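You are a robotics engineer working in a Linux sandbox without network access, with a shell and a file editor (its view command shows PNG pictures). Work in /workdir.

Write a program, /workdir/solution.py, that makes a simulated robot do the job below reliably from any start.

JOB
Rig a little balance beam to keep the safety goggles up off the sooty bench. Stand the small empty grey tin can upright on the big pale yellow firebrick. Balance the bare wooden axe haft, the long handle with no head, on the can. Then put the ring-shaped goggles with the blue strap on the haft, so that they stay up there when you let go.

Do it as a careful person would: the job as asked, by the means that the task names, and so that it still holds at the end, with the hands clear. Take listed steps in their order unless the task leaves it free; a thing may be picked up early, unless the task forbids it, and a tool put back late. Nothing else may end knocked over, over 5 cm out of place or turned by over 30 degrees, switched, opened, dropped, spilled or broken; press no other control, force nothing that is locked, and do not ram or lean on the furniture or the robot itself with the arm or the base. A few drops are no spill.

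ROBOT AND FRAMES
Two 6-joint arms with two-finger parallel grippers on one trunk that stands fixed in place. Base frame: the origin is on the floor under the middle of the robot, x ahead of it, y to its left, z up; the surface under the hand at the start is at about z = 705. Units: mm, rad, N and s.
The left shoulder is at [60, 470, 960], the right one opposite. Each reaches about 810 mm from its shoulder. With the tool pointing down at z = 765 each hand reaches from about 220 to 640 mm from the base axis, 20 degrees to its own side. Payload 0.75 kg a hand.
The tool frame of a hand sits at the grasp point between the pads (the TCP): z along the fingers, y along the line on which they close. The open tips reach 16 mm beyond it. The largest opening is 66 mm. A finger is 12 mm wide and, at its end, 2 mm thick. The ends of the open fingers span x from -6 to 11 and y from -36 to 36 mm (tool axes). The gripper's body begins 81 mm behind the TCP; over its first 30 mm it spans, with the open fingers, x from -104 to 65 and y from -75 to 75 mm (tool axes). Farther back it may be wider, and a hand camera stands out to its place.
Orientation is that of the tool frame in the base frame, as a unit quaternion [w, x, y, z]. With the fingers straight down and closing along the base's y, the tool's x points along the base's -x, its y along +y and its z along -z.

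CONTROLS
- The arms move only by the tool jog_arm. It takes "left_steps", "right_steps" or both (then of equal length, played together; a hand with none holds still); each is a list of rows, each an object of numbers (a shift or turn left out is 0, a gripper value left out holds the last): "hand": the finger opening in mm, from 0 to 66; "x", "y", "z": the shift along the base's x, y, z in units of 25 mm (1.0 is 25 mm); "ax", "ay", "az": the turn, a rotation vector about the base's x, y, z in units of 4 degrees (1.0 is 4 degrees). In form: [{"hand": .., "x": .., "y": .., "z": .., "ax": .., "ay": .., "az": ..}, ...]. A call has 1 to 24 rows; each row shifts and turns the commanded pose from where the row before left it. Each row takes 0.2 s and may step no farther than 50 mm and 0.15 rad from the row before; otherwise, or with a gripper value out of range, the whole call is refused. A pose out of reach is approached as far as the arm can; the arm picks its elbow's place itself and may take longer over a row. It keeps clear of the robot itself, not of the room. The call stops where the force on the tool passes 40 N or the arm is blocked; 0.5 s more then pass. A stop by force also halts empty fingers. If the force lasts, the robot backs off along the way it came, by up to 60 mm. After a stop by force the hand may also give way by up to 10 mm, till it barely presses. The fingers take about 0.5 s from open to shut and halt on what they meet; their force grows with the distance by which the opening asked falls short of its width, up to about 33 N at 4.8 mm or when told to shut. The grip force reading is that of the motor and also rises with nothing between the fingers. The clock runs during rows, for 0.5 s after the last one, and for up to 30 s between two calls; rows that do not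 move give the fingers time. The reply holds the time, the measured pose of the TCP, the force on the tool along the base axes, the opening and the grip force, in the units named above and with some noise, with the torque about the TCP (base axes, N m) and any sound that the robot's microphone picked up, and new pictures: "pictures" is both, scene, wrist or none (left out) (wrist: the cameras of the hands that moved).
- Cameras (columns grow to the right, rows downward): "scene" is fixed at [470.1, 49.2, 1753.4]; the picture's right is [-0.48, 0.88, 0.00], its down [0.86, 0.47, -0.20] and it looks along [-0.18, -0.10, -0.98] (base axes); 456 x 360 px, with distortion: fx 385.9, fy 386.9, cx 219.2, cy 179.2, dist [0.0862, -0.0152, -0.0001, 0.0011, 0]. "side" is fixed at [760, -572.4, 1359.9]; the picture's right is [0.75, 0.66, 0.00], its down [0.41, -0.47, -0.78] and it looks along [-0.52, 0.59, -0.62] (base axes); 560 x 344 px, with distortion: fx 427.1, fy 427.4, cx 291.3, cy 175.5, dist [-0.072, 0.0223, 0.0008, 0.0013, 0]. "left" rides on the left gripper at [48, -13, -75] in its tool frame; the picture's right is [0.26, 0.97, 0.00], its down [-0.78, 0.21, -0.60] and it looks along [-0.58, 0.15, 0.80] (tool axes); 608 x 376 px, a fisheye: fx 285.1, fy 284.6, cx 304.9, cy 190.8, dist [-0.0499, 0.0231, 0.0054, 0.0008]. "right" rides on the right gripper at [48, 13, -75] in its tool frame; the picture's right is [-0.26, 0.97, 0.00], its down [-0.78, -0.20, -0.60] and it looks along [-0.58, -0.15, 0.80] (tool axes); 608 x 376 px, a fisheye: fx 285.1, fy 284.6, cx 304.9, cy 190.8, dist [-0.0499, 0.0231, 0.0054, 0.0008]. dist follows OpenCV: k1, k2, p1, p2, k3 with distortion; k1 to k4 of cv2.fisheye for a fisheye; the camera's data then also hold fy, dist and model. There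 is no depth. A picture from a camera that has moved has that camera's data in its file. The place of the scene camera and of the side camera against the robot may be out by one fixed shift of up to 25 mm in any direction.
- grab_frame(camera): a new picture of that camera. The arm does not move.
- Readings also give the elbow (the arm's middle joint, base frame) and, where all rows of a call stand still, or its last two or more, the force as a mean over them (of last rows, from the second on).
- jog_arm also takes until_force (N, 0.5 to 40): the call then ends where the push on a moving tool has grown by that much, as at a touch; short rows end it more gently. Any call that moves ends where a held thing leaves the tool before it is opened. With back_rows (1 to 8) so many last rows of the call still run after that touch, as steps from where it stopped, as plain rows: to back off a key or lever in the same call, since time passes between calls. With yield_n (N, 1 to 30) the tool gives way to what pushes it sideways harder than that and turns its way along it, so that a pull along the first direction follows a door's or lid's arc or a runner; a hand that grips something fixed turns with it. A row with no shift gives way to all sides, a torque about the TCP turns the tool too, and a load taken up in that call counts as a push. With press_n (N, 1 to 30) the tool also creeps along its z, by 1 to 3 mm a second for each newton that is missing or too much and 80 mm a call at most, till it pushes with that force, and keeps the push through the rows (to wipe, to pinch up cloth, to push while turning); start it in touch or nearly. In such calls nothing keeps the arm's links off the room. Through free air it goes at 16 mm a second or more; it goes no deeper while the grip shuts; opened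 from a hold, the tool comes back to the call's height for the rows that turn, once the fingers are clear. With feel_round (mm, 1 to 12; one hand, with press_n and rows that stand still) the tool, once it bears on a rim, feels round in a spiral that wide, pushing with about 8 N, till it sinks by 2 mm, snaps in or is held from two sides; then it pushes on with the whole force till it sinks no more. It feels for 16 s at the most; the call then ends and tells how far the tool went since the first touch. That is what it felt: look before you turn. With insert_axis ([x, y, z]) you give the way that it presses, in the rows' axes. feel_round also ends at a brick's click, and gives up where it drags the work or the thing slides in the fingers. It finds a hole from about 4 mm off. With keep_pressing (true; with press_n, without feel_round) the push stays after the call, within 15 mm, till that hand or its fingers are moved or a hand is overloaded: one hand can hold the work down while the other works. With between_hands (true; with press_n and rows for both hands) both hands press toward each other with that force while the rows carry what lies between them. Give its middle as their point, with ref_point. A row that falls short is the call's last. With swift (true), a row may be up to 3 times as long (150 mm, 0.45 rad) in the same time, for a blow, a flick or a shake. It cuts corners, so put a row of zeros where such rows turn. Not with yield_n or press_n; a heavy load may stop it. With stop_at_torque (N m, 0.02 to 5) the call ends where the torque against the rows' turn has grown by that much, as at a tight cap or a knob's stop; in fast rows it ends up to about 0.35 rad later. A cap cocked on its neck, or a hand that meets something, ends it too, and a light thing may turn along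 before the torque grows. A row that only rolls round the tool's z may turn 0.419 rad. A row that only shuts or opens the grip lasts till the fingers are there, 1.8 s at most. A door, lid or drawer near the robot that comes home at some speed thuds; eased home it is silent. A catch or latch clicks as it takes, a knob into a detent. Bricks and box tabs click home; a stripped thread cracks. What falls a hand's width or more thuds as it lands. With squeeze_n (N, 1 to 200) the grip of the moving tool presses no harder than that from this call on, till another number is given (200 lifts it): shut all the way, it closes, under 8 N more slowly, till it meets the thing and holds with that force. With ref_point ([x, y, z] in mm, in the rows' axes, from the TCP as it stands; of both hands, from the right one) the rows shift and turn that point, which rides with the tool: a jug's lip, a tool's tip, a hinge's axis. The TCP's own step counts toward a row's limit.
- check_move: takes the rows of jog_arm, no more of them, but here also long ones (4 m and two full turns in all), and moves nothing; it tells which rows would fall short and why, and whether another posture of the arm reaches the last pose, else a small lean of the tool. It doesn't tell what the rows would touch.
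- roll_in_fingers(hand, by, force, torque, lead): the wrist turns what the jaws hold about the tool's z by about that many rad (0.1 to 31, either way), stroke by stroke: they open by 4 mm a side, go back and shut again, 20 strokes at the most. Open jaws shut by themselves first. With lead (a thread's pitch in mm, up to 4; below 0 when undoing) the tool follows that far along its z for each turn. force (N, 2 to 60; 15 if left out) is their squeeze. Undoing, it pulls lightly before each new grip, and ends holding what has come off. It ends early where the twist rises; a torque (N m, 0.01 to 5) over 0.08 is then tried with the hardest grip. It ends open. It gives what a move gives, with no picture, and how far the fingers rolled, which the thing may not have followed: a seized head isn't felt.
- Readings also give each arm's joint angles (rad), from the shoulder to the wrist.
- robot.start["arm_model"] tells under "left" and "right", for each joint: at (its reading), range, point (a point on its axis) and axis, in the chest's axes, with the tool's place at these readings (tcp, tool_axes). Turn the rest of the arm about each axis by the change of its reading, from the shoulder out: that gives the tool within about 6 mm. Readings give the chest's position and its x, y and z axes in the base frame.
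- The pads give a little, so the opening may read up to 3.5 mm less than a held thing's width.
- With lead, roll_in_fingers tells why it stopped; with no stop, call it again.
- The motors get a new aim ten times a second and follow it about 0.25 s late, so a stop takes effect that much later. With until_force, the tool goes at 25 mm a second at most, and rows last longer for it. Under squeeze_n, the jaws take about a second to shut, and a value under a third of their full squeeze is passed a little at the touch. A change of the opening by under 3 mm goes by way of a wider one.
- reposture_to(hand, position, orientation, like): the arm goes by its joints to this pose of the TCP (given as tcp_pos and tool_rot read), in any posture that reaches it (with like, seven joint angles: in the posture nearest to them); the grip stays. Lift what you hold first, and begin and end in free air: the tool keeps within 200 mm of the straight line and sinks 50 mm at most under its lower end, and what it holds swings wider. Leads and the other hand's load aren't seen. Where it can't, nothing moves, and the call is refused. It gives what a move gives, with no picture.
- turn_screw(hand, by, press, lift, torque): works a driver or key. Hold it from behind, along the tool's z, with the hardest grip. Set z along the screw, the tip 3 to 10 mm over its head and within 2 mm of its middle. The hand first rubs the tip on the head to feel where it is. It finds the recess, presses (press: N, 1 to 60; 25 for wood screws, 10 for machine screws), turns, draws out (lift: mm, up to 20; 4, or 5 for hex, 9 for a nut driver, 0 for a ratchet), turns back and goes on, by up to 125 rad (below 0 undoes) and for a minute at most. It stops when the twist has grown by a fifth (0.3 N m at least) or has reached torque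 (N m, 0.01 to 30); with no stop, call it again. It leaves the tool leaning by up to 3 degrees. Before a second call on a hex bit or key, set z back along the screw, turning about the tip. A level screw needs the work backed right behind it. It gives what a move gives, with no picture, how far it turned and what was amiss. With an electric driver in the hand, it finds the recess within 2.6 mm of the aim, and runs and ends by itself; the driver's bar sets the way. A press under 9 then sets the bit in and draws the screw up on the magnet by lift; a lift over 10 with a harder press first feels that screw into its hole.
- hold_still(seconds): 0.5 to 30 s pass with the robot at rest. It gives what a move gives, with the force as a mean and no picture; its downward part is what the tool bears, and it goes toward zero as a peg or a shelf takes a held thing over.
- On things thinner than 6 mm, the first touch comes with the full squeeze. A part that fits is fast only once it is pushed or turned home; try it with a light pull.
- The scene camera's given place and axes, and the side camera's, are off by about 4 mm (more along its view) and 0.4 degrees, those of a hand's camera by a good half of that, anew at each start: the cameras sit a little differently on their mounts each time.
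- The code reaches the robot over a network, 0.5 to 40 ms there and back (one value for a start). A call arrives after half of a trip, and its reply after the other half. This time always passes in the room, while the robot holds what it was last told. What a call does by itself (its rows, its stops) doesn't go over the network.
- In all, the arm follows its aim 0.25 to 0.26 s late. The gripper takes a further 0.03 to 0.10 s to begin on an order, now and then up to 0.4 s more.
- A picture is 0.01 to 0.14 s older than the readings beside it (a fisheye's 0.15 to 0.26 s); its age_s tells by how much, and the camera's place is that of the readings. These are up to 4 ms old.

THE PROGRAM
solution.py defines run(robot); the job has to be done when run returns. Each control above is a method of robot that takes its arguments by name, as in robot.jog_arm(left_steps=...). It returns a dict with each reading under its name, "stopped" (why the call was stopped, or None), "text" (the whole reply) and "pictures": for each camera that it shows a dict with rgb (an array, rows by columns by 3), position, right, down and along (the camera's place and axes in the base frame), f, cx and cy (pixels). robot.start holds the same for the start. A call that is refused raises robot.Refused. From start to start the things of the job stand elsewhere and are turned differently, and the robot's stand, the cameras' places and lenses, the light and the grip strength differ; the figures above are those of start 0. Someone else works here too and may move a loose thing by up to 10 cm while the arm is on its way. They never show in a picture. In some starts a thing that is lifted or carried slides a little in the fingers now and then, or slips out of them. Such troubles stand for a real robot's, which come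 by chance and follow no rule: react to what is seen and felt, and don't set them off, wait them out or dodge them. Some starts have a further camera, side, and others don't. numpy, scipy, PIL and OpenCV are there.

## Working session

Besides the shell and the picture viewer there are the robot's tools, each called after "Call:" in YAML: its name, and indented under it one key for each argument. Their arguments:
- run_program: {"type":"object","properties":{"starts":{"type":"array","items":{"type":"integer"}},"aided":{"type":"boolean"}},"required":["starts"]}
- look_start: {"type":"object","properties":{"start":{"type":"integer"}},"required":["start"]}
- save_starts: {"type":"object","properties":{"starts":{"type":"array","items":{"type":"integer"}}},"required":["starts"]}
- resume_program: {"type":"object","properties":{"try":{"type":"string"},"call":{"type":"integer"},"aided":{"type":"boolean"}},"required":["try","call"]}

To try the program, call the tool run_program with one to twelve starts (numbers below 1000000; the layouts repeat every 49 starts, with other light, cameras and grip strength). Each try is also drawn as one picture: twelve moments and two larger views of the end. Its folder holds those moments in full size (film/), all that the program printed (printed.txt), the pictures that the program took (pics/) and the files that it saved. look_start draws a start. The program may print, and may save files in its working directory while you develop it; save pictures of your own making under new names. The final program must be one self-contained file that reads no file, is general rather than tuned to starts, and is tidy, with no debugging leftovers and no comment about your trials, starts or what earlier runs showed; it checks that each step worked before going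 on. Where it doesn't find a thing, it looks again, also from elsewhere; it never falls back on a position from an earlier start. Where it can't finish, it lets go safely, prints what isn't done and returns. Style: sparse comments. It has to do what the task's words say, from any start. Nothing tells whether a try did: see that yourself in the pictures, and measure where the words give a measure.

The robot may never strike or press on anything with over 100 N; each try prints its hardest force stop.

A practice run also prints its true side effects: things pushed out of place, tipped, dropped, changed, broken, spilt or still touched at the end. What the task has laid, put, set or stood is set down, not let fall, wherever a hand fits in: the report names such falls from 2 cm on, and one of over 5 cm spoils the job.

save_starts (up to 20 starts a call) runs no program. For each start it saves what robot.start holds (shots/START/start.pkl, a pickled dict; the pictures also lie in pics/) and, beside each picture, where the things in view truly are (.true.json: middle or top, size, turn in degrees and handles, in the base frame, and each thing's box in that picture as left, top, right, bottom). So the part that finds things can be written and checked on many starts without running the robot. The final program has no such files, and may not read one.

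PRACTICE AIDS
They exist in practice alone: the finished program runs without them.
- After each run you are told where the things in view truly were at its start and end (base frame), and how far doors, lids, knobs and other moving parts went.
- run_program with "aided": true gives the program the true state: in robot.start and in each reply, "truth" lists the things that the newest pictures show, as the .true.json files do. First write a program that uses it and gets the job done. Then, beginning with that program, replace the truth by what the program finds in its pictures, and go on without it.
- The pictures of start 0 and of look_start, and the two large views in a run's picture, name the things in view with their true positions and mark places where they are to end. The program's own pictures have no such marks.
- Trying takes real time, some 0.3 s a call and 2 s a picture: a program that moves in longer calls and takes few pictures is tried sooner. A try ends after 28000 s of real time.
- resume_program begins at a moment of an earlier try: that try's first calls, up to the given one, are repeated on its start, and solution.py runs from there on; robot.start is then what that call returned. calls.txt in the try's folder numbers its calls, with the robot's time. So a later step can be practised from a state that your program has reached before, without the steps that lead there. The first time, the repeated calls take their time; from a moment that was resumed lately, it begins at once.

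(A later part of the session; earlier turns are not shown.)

Call:
resume_program:
  try: "runs/012_start14"
  call: 140
  aided: true

```text
start 14: the program ran to its end; ended at 500 s after 293 calls; force stops 0; side effects: goggles is still touched; picture: runs/015_start14/film.png
truly, at the start (base frame, mm): tin water can middle [512.0, -270.0, 765.0], turned 97.0 degrees; yellow firebrick middle [490.0, -46.0, 737.0], turned -107.0 degrees; hickory axe haft middle [355.0, -262.0, 716.0], turned -92.0 degrees; safety goggles middle [487.0, 278.0, 742.0], turned 64.0 degrees; lid middle [755.0, -310.0, 781.0], turned -90.0 degrees; forge door middle [735.0, -600.0, 887.0], turned to 0.0 degrees (shut 0.0, open 100.0); centre punch middle [635.0, 50.0, 711.0], turned 0.0 degrees; beeswax tin middle [380.0, -620.0, 716.0], turned -90.0 degrees; ball-pein hammer middle [650.0, -267.0, 717.0], turned 90.0 degrees; borax tub middle [755.0, -310.0, 744.0], turned -90.0 degrees; round hot punch middle [680.0, 15.0, 714.0], turned 0.0 degrees; bottom fuller middle [750.0, -200.0, 749.0], turned -90.0 degrees; cross-pein hammer middle [665.0, 340.0, 721.0], turned -90.0 degrees
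truly, at the end (base frame, mm): tin water can middle [488.0, -47.0, 829.0], turned 39.0 degrees; yellow firebrick middle [490.0, -46.0, 737.0], turned -107.0 degrees; hickory axe haft middle [490.0, -49.0, 899.0], turned -114.0 degrees; safety goggles middle [495.0, -66.0, 955.0], turned 159.0 degrees; centre punch middle [635.0, 50.0, 711.0], turned 0.0 degrees; round hot punch middle [680.0, 15.0, 714.0], turned 0.0 degrees; ball-pein hammer middle [650.0, -267.0, 717.0], turned 90.0 degrees; cross-pein hammer middle [665.0, 340.0, 721.0], turned -90.0 degrees; bottom fuller middle [750.0, -200.0, 749.0], turned -90.0 degrees; axe head forging middle [891.0, 17.0, 926.0], turned -124.0 degrees; lid middle [755.0, -310.0, 781.0], turned -90.0 degrees; borax tub middle [755.0, -310.0, 744.0], turned -90.0 degrees; short sledge hammer middle [848.0, -123.0, 989.0], turned -124.0 degrees
truly, parts that move: forge door turns from 0 (shut) to 100 (open) degrees: 0 at the start, 0 to 0 on the way, 0 at the end
> s25 p10 h0 dx0 r0| n -0.3 27.9 b -1.4 29.1 p 9.6 r  0.5 y -39 hy1| n  1.8 25.2 b  4.0 18.3 p 6.3 r  9.3 y -41 t 12 z 936.0
> s25 p10 h2 dx0 r0| n -0.6 26.9 b  0.0 29.7 p10.3 r  0.3 y -40 hy0| n -2.5 25.4 b -0.5 19.7 p 6.7 r -3.0 y -39 t 8 z 937.0
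> s25 p10 h-2 dx0 r0| n -1.9 26.6 b -1.5 28.5 p 9.9 r  0.8 y -39 hy0| n -2.3 25.9 b -2.7 19.9 p 6.7 r -1.6 y -40 t 7 z 937.0
> s25 p7.7 h0 dx0 r0| n -2.3 26.4 b -3.4 24.3 p 8.3 r  0.3 y -39 hy0| n -2.5 25.9 b -4.0 19.9 p 6.7 r -0.7 y -40 t 7 z 937.0
> s25 p7.7 h2 dx0 r0| n  1.0 27.9 b  0.8 24.7 p 7.8 r  0.2 y -39 hy0| n -0.2 25.4 b  2.1 19.2 p 6.6 r  8.6 y -45 t 11 z 936.0
> s25 p10 h0 dx0 r-4| n -2.0 28.1 b -2.3 30.4 p10.1 r -3.6 y -44 hy0| n -3.9 24.1 b-10.9 16.8 p 6.4 r-12.0 y -47 t 15 z 935.0
> s25 p10 h0 dx2 r0| n  0.4 26.6 b  2.5 28.7 p10.0 r  0.6 y -40 hy0| n  0.4 25.5 b  1.6 19.8 p 6.8 r  1.7 y -41 t 7 z 937.0
> s25 p10 h0 dx-2 r0| n -2.1 26.0 b -4.3 29.0 p10.4 r  0.4 y -40 hy-1| n -3.9 25.4 b -4.0 19.6 p 6.7 r -4.8 y -42 t 8 z 936.0
> s25 p10 h0 dx0 r4| n  0.4 26.7 b  0.4 29.5 p10.3 r  4.3 y -40 hy0| n  2.7 25.7 b  1.0 20.1 p 6.7 r  9.4 y -40 t 12 z 937.0
> s25 p10 h-3 dx0 r0| n -0.9 26.8 b -0.0 29.9 p10.4 r  2.4 y -38 hy0| n -1.7 25.6 b -2.5 19.9 p 6.8 r -2.6 y -38 t 7 z 937.0
> s25 p10 h3 dx3 r0| n  3.6 28.9 b  3.5 31.6 p10.2 r  0.1 y -38 hy0| n  2.1 25.4 b  4.9 18.8 p 6.5 r  8.8 y -40 t 11 z 936.0
> s25 p10 h3 dx-3 r0| n -3.3 29.2 b -3.9 31.1 p 9.9 r  0.3 y -43 hy0| n -5.5 25.1 b -8.6 18.5 p 6.5 r -8.5 y -44 t 11 z 935.0
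```

```bash
cd /workdir; ls; wc -l src/*.py; cat build.sh; cat src/a_geom.py src/b_pic.py
```

```text
__pycache__
ba.py
build.sh
core.py
crop.py
crops.py
dev.py
fit0.py
gog.npy
jl.py
kin.py
mock.py
mont.py
ov.py
pics
runs
shots
snap.py
solution.py
solution_dev.py
src
start0
summ.py
t1.py
t10.py
t11.py
t12.py
t2.py
t3.py
t4.py
t5.py
t6.py
t7.py
t8.py
t9.py
v
vis0.py
xlib.py
  247 src/a_geom.py
  130 src/b_pic.py
   81 src/c_arm.py
  237 src/d_world.py
  187 src/e_rig.py
  164 src/f_plan.py
  173 src/g_job.py
 1219 total
cat /workdir/src/[a-z]_*.py > /workdir/core.py
"""Stand the can on the firebrick, balance the axe haft on it and set the goggles on the haft.

The things are found by fitting their outlines to the pictures. The same fit calibrates the
arms and cameras as the job goes on. Units: mm and rad, base frame.
"""
import collections
import functools
import itertools
import math

import cv2
import numpy as np
from scipy.interpolate import CubicSpline
from scipy.spatial.transform import Rotation

BENCH = 705.0
BRICK = np.array([230.0, 114.0, 64.0])
CAN_RADIUS, CAN_HEIGHT = 45.0, 120.0
HAFT_HALF, HAFT_HEIGHT = 230.0, 22.0
YELLOW, GREY, WHITE, BLUE = range(4)
SIDES = {'left': 1, 'right': -1}
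UP = np.array([0.0, 0.0, 1.0])
DEG = np.pi / 180


class Trouble(Exception):
    """A step did not work out."""


# ---------------------------------------------------------------- geometry

def rot(v):
    return cv2.Rodrigues(np.asarray(v, float))[0]


def rotvec(R):
    return Rotation.from_matrix(R).as_rotvec()


def wrap(a):
    return (a + np.pi) % (2 * np.pi) - np.pi


def flat(angle):
    return np.array([np.cos(angle), np.sin(angle), 0.0])


def bearing(v):
    return np.arctan2(v[1], v[0])


def lever(p):
    """Takes a twist about p to the same twist about the origin."""
    M = np.eye(6)
    M[:3, 3:] = np.cross(np.eye(3), p)
    return M


class Pose:
    def __init__(self, p=(0, 0, 0), R=np.eye(3)):
        self.p, self.R = np.array(p, float), np.array(R, float)

    def __matmul__(self, other):
        return Pose(self(other.p), self.R @ other.R)

    def __call__(self, points):
        return np.asarray(points, float) @ self.R.T + self.p

    def inv(self):
        return Pose(-self.p @ self.R, self.R.T)

    def shifted(self, d):
        return Pose(self.p + d, self.R)

    def nudged(self, twist):
        return Pose(self.p + twist[:3], rot(twist[3:]) @ self.R)

    def twist_to(self, other):
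        return np.r_[other.p - self.p, rotvec(other.R @ self.R.T)]

    def tilt(self):
        return np.arccos(np.clip(self.R[2, 2], -1, 1))

    def yaw(self):
        return bearing(self.R[:, 0])


def level(p, yaw=0.0):
    return Pose(p, rot(yaw * UP))


def hand_pose(p, heading, lean):
    """Fingers down and leaning toward the heading; they close level, across it."""
    return Pose(p, rot(heading * UP) @ rot([0, -lean, 0]) @ np.diag([-1.0, 1.0, -1.0]))


def heading_of(hand):
    return bearing(hand.R[:, 1]) - np.pi / 2


def pick(image, uv):
    i = np.rint(uv).astype(int)
    return image[np.clip(i[..., 1], 0, image.shape[0] - 1), np.clip(i[..., 0], 0, image.shape[1] - 1)]


def sample(image, uv):
    uv = uv.astype(np.float32)
    return cv2.remap(image, uv[..., 0], uv[..., 1], cv2.INTER_LINEAR, borderMode=cv2.BORDER_REPLICATE)


def sigmoid(x):
    return 1 / (1 + np.exp(-np.clip(x, -30, 30)))


# ---------------------------------------------------------------- shapes

class Mesh:
    """Quads from (grid of points, colour, closed) parts."""

    def __init__(self, *parts):
        points, faces, colours = [], [], []
        for grid, colour, closed in parts:
            index = np.arange(grid[..., 0].size).reshape(grid.shape[:2]) + sum(map(len, points))
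            if closed:
                index = np.c_[index, index[:, 0]]
            quads = np.dstack([index[:-1, :-1], index[1:, :-1], index[1:, 1:], index[:-1, 1:]]).reshape(-1, 4)
            points.append(grid.reshape(-1, 3))
            faces.append(quads)
            colours += [colour] * len(quads)
        self.points, self.faces, self.colours = np.vstack(points), np.vstack(faces), np.array(colours)
        beside = {}
        for i, face in enumerate(self.faces):
            for ends in zip(face, np.roll(face, 1)):
                beside.setdefault(tuple(sorted(ends)), []).append(i)
        self.edges = np.array(list(beside))
        self.beside = np.array([(f[0], f[-1]) for f in beside.values()])
        quads = self.points[self.faces]
        self.middles = quads.mean(1)
        self.normals = np.cross(quads[:, 2] - quads[:, 0], quads[:, 3] - quads[:, 1])

    def depth(self, picture, pose):
        """Distance per pixel; the pose is in the camera's frame."""
        image = np.full(picture.blind.shape, np.inf, np.float32)
        uv = np.rint(picture.project(pose(self.points)) * 16).astype(np.int32)
        middles = pose(self.middles)
        far = np.linalg.norm(middles, axis=1)
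        for i in np.argsort(-far):
            if middles[i, 2] > 0:
                cv2.fillConvexPoly(image, uv[self.faces[i]], float(far[i]), shift=4)
        return image

    def outline(self, picture, pose):
        """Points on the outline, their outward directions in the picture, and their colours."""
        uv = picture.project(pose(self.points))
        cover = np.zeros(2 * np.array(picture.blind.shape), np.uint8)
        for quad in np.rint((2 * uv + 0.5) * 16).astype(np.int32)[self.faces[pose(self.middles)[:, 2] > 0]]:
            cv2.fillConvexPoly(cover, quad, 1, shift=4)
        front = np.sum(self.normals * (pose.inv().p - self.middles), 1) > 0
        a, b = self.beside.T
        edge = np.flatnonzero((a == b) | (front[a] != front[b]))
        run = uv[self.edges[edge, 1]] - uv[self.edges[edge, 0]]
        length = np.hypot(*run.T) + 1e-9
        ends = np.cumsum(length)
        at = np.arange(0, ends[-1], np.clip(ends[-1] / 250, 2, 6))
        j = np.searchsorted(ends, at)
        edge, part = edge[j], ((ends[j] - at) / length[j])[:, None]
        X = self.points[self.edges[edge, 0]] * part + self.points[self.edges[edge, 1]] * (1 - part)
        u, n = picture.project(pose(X)), (run[j] / length[j, None])[:, ::-1] * [1, -1]
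        ahead, behind = pick(cover, 2 * (u + 1.2 * n) + 0.5), pick(cover, 2 * (u - 1.2 * n) + 0.5)
        inward = np.sum((picture.project(pose(0.99 * X + 0.01 * self.middles[a[edge]])) - u) * n, 1) > 0
        n[np.where(ahead == behind, inward, ahead > behind)] *= -1
        keep = (ahead + behind < 2) & (pose(X)[:, 2] > 0)
        return X[keep], n[keep], self.colours[a[edge]][keep]


def circle(count):
    a = np.linspace(0, 2 * np.pi, count, endpoint=False)
    return np.c_[np.cos(a), np.sin(a)]


def stack(ring, layers):
    return np.array([np.c_[ring * scale, np.full(len(ring), z)] for scale, z in layers])


def brick_mesh(whole):
    corners = np.array([[1, 1], [-1, 1], [-1, -1], [1, -1], [1, 1]]) * BRICK[:2] / 2
    ring = np.vstack([np.linspace(a, b, 8, endpoint=False) for a, b in zip(corners, corners[1:])])
    top = [(scale, BRICK[2]) for scale in (1, 0.75, 0.5, 0.25, 0.001)]
    return Mesh((stack(ring, [(1, 0), (1, 21), (1, 42)] * whole + top), YELLOW, True))


def can_mesh():
    wall = [(1, z) for z in np.linspace(0, CAN_HEIGHT, 7)]
    return Mesh((stack(CAN_RADIUS * circle(40), [(0.001, 0), *wall, (0.5, CAN_HEIGHT), (0.001, CAN_HEIGHT)]), GREY, True))


def haft_mesh():
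    x = np.r_[-HAFT_HALF, np.linspace(-HAFT_HALF, HAFT_HALF, 24), HAFT_HALF]
    width = np.interp(np.abs(x), [40, 120, 190, 215, 230], [15.2, 16, 17.3, 17.2, 15.5])
    height = np.interp(np.abs(x), [120, 230], [10.6, 9.3])
    width[[0, -1]] = height[[0, -1]] = 0.01
    ring = circle(20)
    return Mesh((np.array([np.c_[np.full(20, a), w * ring[:, 0], 11.3 + h * ring[:, 1]]
                           for a, w, h in zip(x, width, height)]), YELLOW, True))


def goggles_mesh():
    """The frame lies toward -y, its nose notch down; the strap sinks toward +y."""
    half = np.array([(0, 75.2), (24.5, 74.8), (49, 72), (66.5, 64.3), (75, 50), (75, 33.5), (69.5, 16.5),
                     (56, 5.5), (40.5, 3.4), (27, 11), (14.5, 18.8), (0, 22.3)])
    loop = np.vstack([half, half[-2::-1] * [-1, 1]])
    x, z = CubicSpline(np.arange(len(loop)), loop, bc_type='periodic')(np.arange(0, len(loop) - 1, 0.5)).T
    frame = np.array([np.c_[x, 0.0056 * x * x + y, z] for y in (-80.3, -59.8, -39.3)])
    half = np.array([(76.5, -6.2, 27), (80.8, 18.4, 22), (75.7, 41.4, 14.8), (58.2, 62, 6.2), (32.4, 74.3, 1), (0, 77.8, 0)])
    arc = np.vstack([half, half[-2::-1] * [-1, 1, 1]])
    arc = CubicSpline(np.arange(len(arc)), arc)(np.linspace(0, len(arc) - 1, 31))
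    return Mesh((frame, WHITE, True), (np.array([arc, arc + 20.3 * UP]), BLUE, False))


SOLIDS = {'brick': brick_mesh(True), 'can': can_mesh(), 'haft': haft_mesh(), 'goggles': goggles_mesh()}
# The brick's shaded sides look like the bench, so only its top is traced.
TRACED = dict(SOLIDS, brick=brick_mesh(False))
THINGS = list(SOLIDS)


def finger_sections(width):
    """Corners of each finger's cross sections from tip to root, in tool axes."""
    sections = [(16, (-4, 10), 3), (-25, (-10, 16), 23), (-45, (-14, 24), 42), (-81, (-22, 27), 44)]
    return np.array([[[(x, side * (width / 2 + y), z) for x in xs for y in (0, thick)]
                      for z, xs, thick in sections] for side in (-1, 1)], float)


def finger_points(width, count=6):
    sections = finger_sections(width)
    return np.linspace(sections[:, :-1], sections[:, 1:], count, axis=2)


BODY_POINTS = np.array([*itertools.product((-34, 0, 34), np.linspace(-75, 75, 9), (-81, -111)),
                        *itertools.product(np.linspace(-104, 65, 9), (-30, 0, 30), (-81, -111))])
BALL = np.array([np.divide(v, np.linalg.norm(v)) for v in itertools.product((-1, 0, 1), repeat=3) if any(v)])


@functools.lru_cache(None)
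def hand_points(width):
    return np.vstack([finger_points(width).reshape(-1, 3), BODY_POINTS])


# ---------------------------------------------------------------- pictures

class Picture:
    """One picture with its lens, its blind parts and how well each pixel fits each colour."""

    def __init__(self, name, data, arm=None, bench_colour=None):
        self.name, self.rgb = name, np.asarray(data['rgb'], np.float32)
        axes = np.array([data['right'], data['down'], data['along']], float).T
        self.given = Pose(data['position'], Rotation.from_matrix(axes).as_matrix())
        self.focal = np.array([data['f'], data.get('fy', data['f'])], float)
        self.centre = np.array([data['cx'], data['cy']], float)
        self.fisheye = data.get('model') == 'fisheye'
        self.dist = np.r_[data.get('dist', []), np.zeros(5)]
        self.blind = np.ones(self.rgb.shape[:2], np.uint8)
        self.blind[2:-2, 2:-2] = 0
        if arm:
            self.hide_fingers(arm)
        log = np.log(cv2.GaussianBlur(self.rgb, (0, 0), 0.6) + 12)
        self.bench_colour = self.find_bench_colour(log) if bench_colour is None else bench_colour
        if self.bench_colour is not None:
            log = log - self.bench_colour
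        r, g, b = np.moveaxis(log, -1, 0)
        light, cool, green = g, b - r, g - (r + b) / 2
        self.tones = np.dstack([light, 1.6 * cool, 3 * green])
        pale = sigmoid((cool - 0.17) / 0.05)
        self.chance = np.dstack([sigmoid((light + 4 * green - 0.45) / 0.12) * sigmoid((0.33 - cool) / 0.06),
                                 pale * sigmoid((0.7 - cool) / 0.08) * sigmoid((0.5 - light) / 0.1),
                                 pale * sigmoid((0.7 - cool) / 0.08) * sigmoid((light - 0.05) / 0.12),
                                 sigmoid((cool - 0.5) / 0.12)]).astype(np.float32)

    def project(self, P):
        """Pixels of points given in the camera's frame."""
        k, r = self.dist, np.hypot(P[..., 0], P[..., 1]) + 1e-9
        if self.fisheye:
            t = np.minimum(np.arctan2(r, P[..., 2]), 1.6)
            s = t * t
            xy = P[..., :2] * (t * (1 + s * (k[0] + s * (k[1] + s * (k[2] + s * k[3])))) / r)[..., None]
        else:
            z = np.maximum(P[..., 2], r / 1.5)
            x, y = P[..., 0] / z, P[..., 1] / z
            s = x * x + y * y
            g = 1 + s * (k[0] + s * (k[1] + s * k[4]))
            xy = np.stack([x * g + 2 * k[2] * x * y + k[3] * (s + 2 * x * x),
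                           y * g + k[2] * (s + 2 * y * y) + 2 * k[3] * x * y], -1)
        return xy * self.focal + self.centre

    def hide_fingers(self, arm):
        to_camera = self.given.inv() @ arm.read
        fingers = finger_points(arm.width, 9)
        fingers[:, 1:, :, 1::2, 1] *= np.linspace(1, 1.5, 18).reshape(2, 9, 1)
        cover = np.zeros_like(self.blind)
        for piece in fingers.reshape(6, -1, 3):
            cv2.fillConvexPoly(cover, cv2.convexHull(self.project(to_camera(piece)).astype(np.int32)), 1)
        rows, columns = np.indices(cover.shape)
        cover[np.hypot(columns - self.centre[0], rows - self.centre[1]) > 1.07 * self.focal[0]] = 1
        self.blind |= cv2.dilate(cover, np.ones((9, 9), np.uint8))

    def find_bench_colour(self, log):
        spots = np.array(list(itertools.product(range(320, 620, 10), range(-600, 600, 10), [BENCH])))
        uv = self.project(self.given.inv()(spots))
        colours = pick(log, uv[pick(self.blind, uv) == 0])
        if len(colours) < 300:
            return None
        warmth = colours[:, 0] - colours[:, 2]
        return np.median(colours[warmth >= np.percentile(warmth, 35)], 0)

    def edges(self, uv, normals, colours, reach):
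        """Along each normal: how far off the thing's edge lies, and how sure that is."""
        steps = np.arange(-np.ceil(reach.max()) - 3, np.ceil(reach.max()) + 3.1, 0.5)
        line, rows = uv[:, None] + steps[:, None] * normals[:, None], np.arange(len(uv))
        tones, rgb, blind = sample(self.tones, line), sample(self.rgb, line), pick(self.blind, line)
        chance = sample(self.chance, line)[rows, :, colours]
        jump = np.linalg.norm(tones[:, 8:-4] - tones[:, 4:-8], axis=2)
        inside = (chance[:, :-12] + chance[:, 2:-10] + chance[:, 4:-8]) / 3
        inside = np.where(colours[:, None] == BLUE, np.maximum(inside, chance[:, 4:-8]), inside)
        outside = (chance[:, 12:] + chance[:, 10:-2] + chance[:, 8:-4]) / 3
        score = jump / (jump + 0.25) * (0.1 + inside) * (1.1 - outside) * (1 - (blind[:, :-12] | blind[:, 12:]))
        steps = steps[6:-6]
        score *= np.abs(steps) <= reach[:, None]
        best = np.argmax(score * np.exp(-0.5 * (steps / reach[:, None]) ** 2), 1)
        slope = np.linalg.norm(rgb[:, 8:-4] - rgb[:, 4:-8], axis=2)
        near = np.abs(np.arange(len(steps)) - best[:, None]) <= 2
        j = np.clip(np.argmax(slope * near, 1), 1, len(steps) - 2)
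        a, b, c = slope[rows, j - 1], slope[rows, j], slope[rows, j + 1]
        fine = np.clip(0.25 * (c - a) / np.maximum(2 * b - a - c, 1e-3), -0.5, 0.5)
        return steps[j] + fine, np.clip(3 * score[rows, best] - 0.25, 0, 1)

    def candidates(self, camera, name, rest, count=5):
        """Likely poses on the bench of a thing that lies like `rest`."""
        cell, pad = 4.0, 66
        xs, ys = np.arange(220, 680, cell), np.arange(-680, 680, cell)
        gx, gy = np.meshgrid(xs[0] + cell * np.arange(-pad, len(xs) + pad),
                             ys[0] + cell * np.arange(-pad, len(ys) + pad), indexing='ij')
        to_camera, planes = camera.inv(), {}

        def plane(colour, z, inside):
            key = colour, 16 * round(z / 16), inside
            if key not in planes:
                uv = self.project(to_camera(np.dstack([gx, gy, np.full_like(gx, rest.p[2] + key[1])])))
                chance = sample(np.ascontiguousarray(self.chance[..., colour]), uv)
                if colour == BLUE:
                    chance = cv2.dilate(chance, np.ones((3, 3), np.uint8))
                planes[key] = (chance - 0.5 if inside else -0.7 * chance) * (1 - pick(self.blind, uv))
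            return planes[key]

        mesh = TRACED[name]
        some = np.linspace(0, len(mesh.middles) - 1, 47).astype(int)
        middles = mesh.middles @ rest.R.T
        marks = [(middles[i], mesh.colours[i], True) for i in some]
        body = (mesh.points @ rest.R.T)
        hull = cv2.convexHull(np.float32((body[:, None, :2] + 16 * circle(12)).reshape(-1, 2)))[:, 0]
        hull = np.vstack([hull, hull[:1]])
        run = np.r_[0, np.cumsum(np.hypot(*np.diff(hull, axis=0).T))]
        for at in np.linspace(0, run[-1], 47, endpoint=False):
            marks.append((np.array([*(np.interp(at, run, h) for h in hull.T), middles[:, 2].mean()]), mesh.colours[0], False))
        yaws = np.arange(0, 360 if name == 'goggles' else 180, 3 if name == 'haft' else 10) * DEG
        scores = np.zeros((len(yaws), len(xs), len(ys)), np.float32)
        for score, yaw in zip(scores, yaws):
            turn = rot(yaw * UP)
            for X, colour, inside in marks:
                i, j = np.rint((turn @ X)[:2] / cell).astype(int) + pad
                score += plane(colour, X[2], inside)[i:i + len(xs), j:j + len(ys)]
        best, found = scores.max(0), []
        while len(found) < count and best.max() > 0:
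            i, j = np.unravel_index(best.argmax(), best.shape)
            found.append(Pose([xs[i], ys[j], rest.p[2]], rot(yaws[scores[:, i, j].argmax()] * UP) @ rest.R))
            best[np.hypot(xs[:, None] - xs[i], ys - ys[j]) < 45] = 0
        return found
```

```bash
cd /workdir; cat src/c_arm.py src/d_world.py
```

```text
# ---------------------------------------------------------------- arms

class Arm:
    """Kinematics and latest readings of one arm."""
    JOINTS = [0, 1, 3, 4, 5, 6]
    PLAY = np.array([6, 20, 8, 8, 6, 8]) / 1000

    def __init__(self, side, start):
        model = {key: np.array(value) for key, value in start['arm_model'][side].items()}
        chest = Pose(start['chest position'], np.array(start['chest axes']).T)
        self.side, self.sign = side, SIDES[side]
        self.zero, self.limits = model['at'][self.JOINTS], model['range'][self.JOINTS]
        self.pivots, self.axes = chest(model['point'][self.JOINTS]), model['axis'][self.JOINTS] @ chest.R.T
        self.axes /= np.linalg.norm(self.axes, axis=1, keepdims=True)
        self.tip = Pose(chest(model['tcp']), Rotation.from_matrix(chest.R @ model['tool_axes'].T).as_matrix())
        self.shoulder = self.pivots[1]
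        self.upper, self.fore, self.hand = np.linalg.norm(np.diff([*self.pivots[[1, 2, 4]], self.tip.p], axis=0), axis=1)
        self.lead, self.play = np.zeros(6), self.PLAY
        self.take(start)

    def take(self, reply):
        w, x, y, z = reply[self.side + '_tool_rot']
        self.read = Pose(reply[self.side + '_tcp_pos'], Rotation.from_quat([x, y, z, w]).as_matrix())
        self.q = self.solve(self.read, np.array(reply[self.side + '_joint angles'])[self.JOINTS])[0]
        self.width = float(reply[self.side + '_grip_width'])
        self.force = np.array(reply[self.side + '_contact_force'])

    def learn_play(self, meant, moved):
        """Friction lets each joint trail its aim by some play, which shows in small corrections."""
        way = np.sign(meant) * (np.abs(meant) > 0.002) * (np.abs(self.lead) >= self.play)
        change = np.clip(0.4 * way * (meant - moved), -0.3 * self.play, 0.003)
        self.play = np.clip(self.play + change, self.PLAY / 3, self.PLAY * 2)
        self.lead = np.where(way, way * self.play, np.clip(self.lead + meant - moved, -self.play, self.play))

    def chain(self, q):
        """The tool's pose, the joints' places and the Jacobian at the TCP."""
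        link, pivots, axes = Pose(), [], []
        for pivot, axis, angle in zip(self.pivots, self.axes, q - self.zero):
            pivots.append(link(pivot))
            axes.append(link.R @ axis)
            turn = rot(axis * angle)
            link = link @ Pose(pivot - turn @ pivot, turn)
        tool, pivots, axes = link @ self.tip, np.array(pivots), np.array(axes)
        return tool, pivots, np.vstack([np.cross(axes, tool.p - pivots).T, axes.T])

    def solve(self, goal, q):
        """Joint angles for a pose, from a guess, and how far they miss it."""
        scale = np.repeat([1.0, 200.0], 3)
        for _ in range(30):
            tool, _, J = self.chain(q)
            miss, J = tool.twist_to(goal) * scale, J * scale[:, None]
            if np.linalg.norm(miss) < 0.02:
                break
            step = np.linalg.solve(J.T @ J + 25 * np.eye(6), J.T @ miss)
            q = q + step * min(1, 0.3 / np.abs(step).max())
        return q, np.linalg.norm(miss)

    def posture(self, hand):
        """The span from shoulder to wrist, and the forearm's axes."""
        span = hand.p - self.hand * hand.R[:, 2] - self.shoulder
        far, out = math.hypot(*span), math.atan2(span[1], span[0])
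        fold = min(1, (self.fore ** 2 + far ** 2 - self.upper ** 2) / (2 * self.fore * far))
        pitch = math.acos(span[2] / far) + math.acos(max(fold, -1))
        a, b, c, d = math.cos(out), math.sin(out), math.cos(pitch), math.sin(pitch)
        return span, np.array([[a * c, -b, a * d], [b * c, a, b * d], [-d, 0, c]])

    def room(self, hand):
        """The least margin, about in mm, to full stretch and to awkward wrist postures."""
        span, forearm = self.posture(hand)
        far, (x, y, z) = math.hypot(*span), (forearm.T @ hand.R).tolist()
        swivel, bend, roll = math.atan2(y[2], x[2]), math.atan2(math.hypot(x[2], y[2]), z[2]), math.atan2(z[1], -z[0])
        return min(self.upper + self.fore - far, 2 * (far - 230),
                   400 * min(bend - 0.17, 2.1 - bend, 2.1 - abs(swivel), 2.9 - abs(roll)))

    def points(self, hand, width):
        """Points on the hand, wrist and forearm."""
        span, forearm = self.posture(hand)
        links = np.vstack([hand(np.outer([-135, -165], UP)), self.shoulder + span - np.outer(range(0, 250, 40), forearm[:, 2])])
        return np.vstack([hand(hand_points(round(width))), (links[:, None] + 40 * BALL).reshape(-1, 3)])


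# ---------------------------------------------------------------- what is known

def spread(shift, turn):
    return np.r_[np.broadcast_to(shift, 3), np.broadcast_to(turn, 3) * DEG]


class World:
    """A Kalman filter over the errors of arms and cameras and the poses of the things."""
    SLACK = spread(1.5, 0.15)

    def __init__(self, arms):
        self.arms, self.base, self.holder = arms, {}, {}
        names = [(side, part) for side in SIDES for part in ('joints', 'slack', 'mount')] + ['scene', 'side', 'bloom'] + THINGS
        self.at = {name: slice(6 * i, 6 * i + 6) for i, name in enumerate(names)}
        self.x, self.P = np.zeros(6 * len(names)), np.eye(6 * len(names))
        for side, arm in arms.items():
            self.forget((side, 'slack'), self.SLACK)
            self.forget((side, 'mount'), spread(2.2, 0.25))
            # The joint errors turn the hand by degrees but shift its tip by millimetres only.
            J, i = arm.chain(arm.q)[2][:3] / 5, self.at[side, 'joints']
            self.P[i, i] = np.linalg.inv(np.diag((np.array([1.2, 1.5, 2, 3, 3, 3]) * DEG) ** -2.0) + J.T @ J)
        for camera in ('scene', 'side'):
            self.forget(camera, spread(14, 0.45))
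        self.postures = {side: arm.read for side, arm in arms.items()}
        self.random = np.random.default_rng(0)

    def forget(self, key, deviation):
        i = self.at[key]
        self.x[i] = self.P[i] = self.P[:, i] = 0
        self.P[i, i] = np.diag(np.square(deviation))

    def loosen(self, key, deviation):
        i = self.at[key]
        self.P[i, i] += np.diag(np.square(deviation))

    def state(self):
        return self.x.copy(), self.P.copy(), dict(self.base), dict(self.holder)

    def restore(self, state):
        self.x, self.P, self.base, self.holder = (part.copy() for part in state)

    def put(self, name, pose, deviation, holder=None):
        """Start a thing's estimate anew; a held thing is kept in the frame of its hand."""
        self.holder[name] = holder
        self.base[name] = self.hand(holder).inv() @ pose if holder else pose
        self.forget(name, deviation)

    def lose(self, name):
        self.base.pop(name, None)
        self.holder[name] = None

    def arms_moved(self):
        for side, arm in self.arms.items():
            twist, i = self.postures[side].twist_to(arm.read), self.at[side, 'slack']
            keep = np.exp(-np.linalg.norm(twist * np.repeat([1, 200], 3)) / 200)
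            self.x[i] *= keep
            self.P[i] *= keep
            self.P[:, i] *= keep
            self.loosen((side, 'slack'), self.SLACK * np.sqrt(1 - keep ** 2))
            self.postures[side] = arm.read

    def hand(self, side, effect=False):
        """The hand's true pose and, if asked, how the state moves it."""
        arm = self.arms[side]
        tool, _, J = arm.chain(arm.q + self.x[self.at[side, 'joints']])
        tool = tool.nudged(self.x[self.at[side, 'slack']])
        if not effect:
            return tool
        A = np.zeros((6, len(self.x)))
        A[:, self.at[side, 'joints']], A[:, self.at[side, 'slack']] = lever(tool.p) @ J, lever(tool.p)
        return tool, A

    def joints_for(self, side, pose, guess):
        """The joint readings at which the hand is truly at this pose."""
        errors = self.x[self.at[side, 'joints']]
        return self.arms[side].solve(pose.nudged(-self.x[self.at[side, 'slack']]), guess + errors)[0] - errors

    def carried(self, key, local, side):
        parent, A = self.hand(side, True) if side else (Pose(), np.zeros((6, len(self.x))))
        pose = parent @ local.nudged(self.x[self.at[key]])
        A[:, self.at[key]] = lever(pose.p) @ np.kron(np.eye(2), parent.R)
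        return pose, A

    def thing(self, name):
        return self.carried(name, self.base[name], self.holder[name])

    def pose(self, name):
        return self.thing(name)[0]

    def camera(self, picture):
        if picture.name in SIDES:
            return self.carried((picture.name, 'mount'), self.arms[picture.name].read.inv() @ picture.given, picture.name)
        return self.carried(picture.name, picture.given, None)

    def arm_depth(self, picture):
        """Distance per pixel to the arms."""
        image, to_camera = np.full(picture.blind.shape, np.inf, np.float32), self.camera(picture)[0].inv()
        for side, arm in self.arms.items():
            if side == picture.name:
                continue
            hand, pivots = self.hand(side), arm.chain(arm.q)[1]
            links = np.linspace(pivots[[1, 2, 4]], [*pivots[[2, 4]], hand([0, 0, -125])], 8).reshape(-1, 1, 3)
            pieces = list(links + 42 * np.array(list(itertools.product((-1, 0, 1), repeat=3))) / 1.2)
            pieces += [hand(BODY_POINTS * [1.15, 1, 1]), *hand(finger_points(arm.width)).reshape(6, -1, 3)]
            for piece in sorted(map(to_camera, pieces), key=lambda P: -np.linalg.norm(P.mean(0))):
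                if piece[:, 2].min() > 10:
                    cv2.fillConvexPoly(image, cv2.convexHull(picture.project(piece).astype(np.int32)),
                                       float(np.linalg.norm(piece.mean(0))))
        return image

    def fronts(self, picture, names):
        """For each thing, the distance per pixel to whatever may hide it."""
        to_camera, arms = self.camera(picture)[0].inv(), self.arm_depth(picture)
        depths = {name: SOLIDS[name].depth(picture, to_camera @ self.pose(name)) for name in self.base}
        return {name: cv2.erode(np.min([arms - 30] + [d for other, d in depths.items() if other != name], 0),
                                np.ones((5, 5), np.uint8)) for name in names}

    def trace(self, picture, names, fronts):
        """The visible outline points, and how each moves in the picture with the state."""
        camera, camera_effect = self.camera(picture)
        to_camera, parts = camera.inv(), []
        for k, name in enumerate(names):
            pose, effect = self.thing(name)
            X, normals, colours = TRACED[name].outline(picture, to_camera @ pose)
            X = pose(X)
            uv = picture.project(to_camera(X))
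            seen = (pick(picture.blind, uv) == 0) & (np.linalg.norm(X - camera.p, axis=1) < pick(fronts[name], uv) + 4)
            X, uv = X[seen], uv[seen]
            G = np.stack([picture.project(to_camera(X + 0.01 * e)) - uv for e in np.eye(3)], -1) / 0.01
            D = np.concatenate([G, np.cross(X[:, None], G)], -1) @ (effect - camera_effect)
            D[np.arange(len(X)), :, self.at['bloom'].start + colours[seen]] = normals[seen]
            uv = uv + normals[seen] * self.x[self.at['bloom']][colours[seen], None]
            # Near the camera, errors of the shapes count for more than those of the picture.
            blur = np.hypot(1, 0.45 * picture.focal[0] / np.linalg.norm(X - camera.p, axis=1))
            parts.append((uv, normals[seen], colours[seen], D, blur, np.full(len(X), k)))
        return [np.concatenate(part) for part in zip(*parts)]

    def rough_match(self, picture, uv, normals, colours, D):
        """A random search along the ways in which the outlines are least certain."""
        some = np.linspace(0, len(uv) - 1, min(len(uv), 200)).astype(int)
        uv, normals, colours, D = uv[some], normals[some], colours[some], D[some]
        _, sizes, ways = np.linalg.svd(D.reshape(2 * len(uv), -1), full_matrices=False)
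        ways = ways[sizes > 1.5 * np.sqrt(len(uv))][:6]
        if not len(ways):
            return np.zeros(D.shape[-1])
        D, index = D @ ways.T, np.arange(len(uv))
        tries = 1.2 * self.random.normal(size=(1500, len(ways)))
        tries[0] = 0
        for gap, jitter in ((5, 0.3), (4, 0.15), (3, 0.08), (2.5, 0.04), (2.5, 0)):
            moved = uv + np.einsum('nij,tj->tni', D, tries)
            inner = np.where(colours == BLUE, 1.0, gap)[:, None] * normals
            score = (pick(picture.chance, moved - inner) - pick(picture.chance, moved + gap * normals))[:, index, colours]
            score = np.sum(score * (1 - pick(picture.blind, moved + gap * normals)), 1) - 0.01 * len(uv) * np.sum(tries ** 2, 1)
            best = tries[np.argsort(-score)[:15]]
            tries = np.vstack([best, np.repeat(best, 25, 0) + jitter * self.random.normal(size=(375, len(ways)))])
        return best[0] @ ways

    def fit(self, picture, names):
        """Update on the outlines of these things. Gives each one's points in view and the share borne out."""
        self.forget('bloom', np.full(6, 0.4))
        result = {name: (0, 0.0) for name in names}
        if not names or picture.bench_colour is None:
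            return result
        prior, root = self.x.copy(), np.linalg.cholesky(self.P + 1e-12 * np.eye(len(self.x)))
        fronts = self.fronts(picture, names)
        uv, normals, colours, D, _, _ = self.trace(picture, names, fronts)
        if len(uv) < 12:
            return result
        z = self.rough_match(picture, uv, normals, colours, D @ root)
        for reach in (9, 6, 4, 3, 3):
            self.x = prior + root @ z
            if reach in (9, 4):
                fronts = self.fronts(picture, names)
            uv, normals, colours, D, blur, owner = self.trace(picture, names, fronts)
            if len(uv) < 12:
                self.x = prior
                return result
            off, sure = picture.edges(uv, normals, colours, reach * blur)
            J = np.einsum('ni,nij->nj', normals, D) @ root
            aim = off + J @ z
            for _ in range(4):
                weight = sure / (1 + ((aim - J @ z) / (reach * blur / 4)) ** 2) / (1.5 * blur) ** 2
                H = np.eye(len(z)) + J.T @ (weight[:, None] * J)
                z = np.linalg.solve(H, J.T @ (weight * aim))
        self.x, self.P = prior + root @ z, root @ np.linalg.solve(H, root.T)
        good = (np.abs(aim - J @ z) < 1.5 * blur) * np.minimum(1, 2 * sure)
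        return {name: (int(np.sum(owner == k)), float(good[owner == k].mean()) if np.any(owner == k) else 0.0)
                for k, name in enumerate(names)}

    def refit(self, picture, name, names, before, result):
        """Try whether the picture is better explained if a thing has been moved or has slid in the fingers."""
        steady, (count, share) = self.state(), result[name]
        self.restore(before)
        points = self.pose(name)(SOLIDS[name].points)
        self.loosen(name, spread(8, 9) if self.holder[name] else spread([40, 40, 0.5], [0.3, 0.3, 12]))
        jolted, again = self.state(), self.fit(picture, names)
        shift = np.linalg.norm(self.pose(name)(SOLIDS[name].points) - points, axis=1).mean()
        if again[name][1] > max(share + 0.1, 0.6) and again[name][0] > max(0.6 * count, 40) and shift > 6:
            return jolted, again
        self.restore(steady)
        return before, result

    def observe(self, picture):
        """Update on all known things. Gives those that are seen and those that are missing from their place."""
        names, missing, before = [name for name in THINGS if name in self.base], [], self.state()
        result = self.fit(picture, names)
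        for name in sorted(names, key=lambda name: result[name][1]):
            if result[name][0] >= 30 and result[name][1] < (0.86 if name == 'haft' else 0.65):
                before, result = self.refit(picture, name, names, before, result)
        while True:
            weak = [name for name in names if result[name][0] and result[name][1] < 0.35]
            if not weak:
                return [name for name in names if result[name][0] >= 25], missing
            worst = min(weak, key=lambda name: result[name][1])
            names.remove(worst)
            if result[worst][0] >= 40:
                missing.append(worst)
            self.restore(before)
            result = self.fit(picture, names)

    def search(self, picture, name, rests=(level(BENCH * UP),)):
        """Look for a thing all over the bench."""
        before, best = self.state(), (0, None)
        if picture.bench_colour is None:
            return False
        for rest in rests:
            for pose in picture.candidates(self.camera(picture)[0], name, rest):
                self.put(name, pose, spread([25, 25, 0.5], [0.4, 0.4, 10]))
                count, share = self.fit(picture, [name])[name]
                if count >= 40 and share > 0.5 and share * count ** 0.25 > best[0]:
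                    best = share * count ** 0.25, self.state()
                self.restore(before)
        if best[1]:
            self.restore(best[1])
        return best[1] is not None
```

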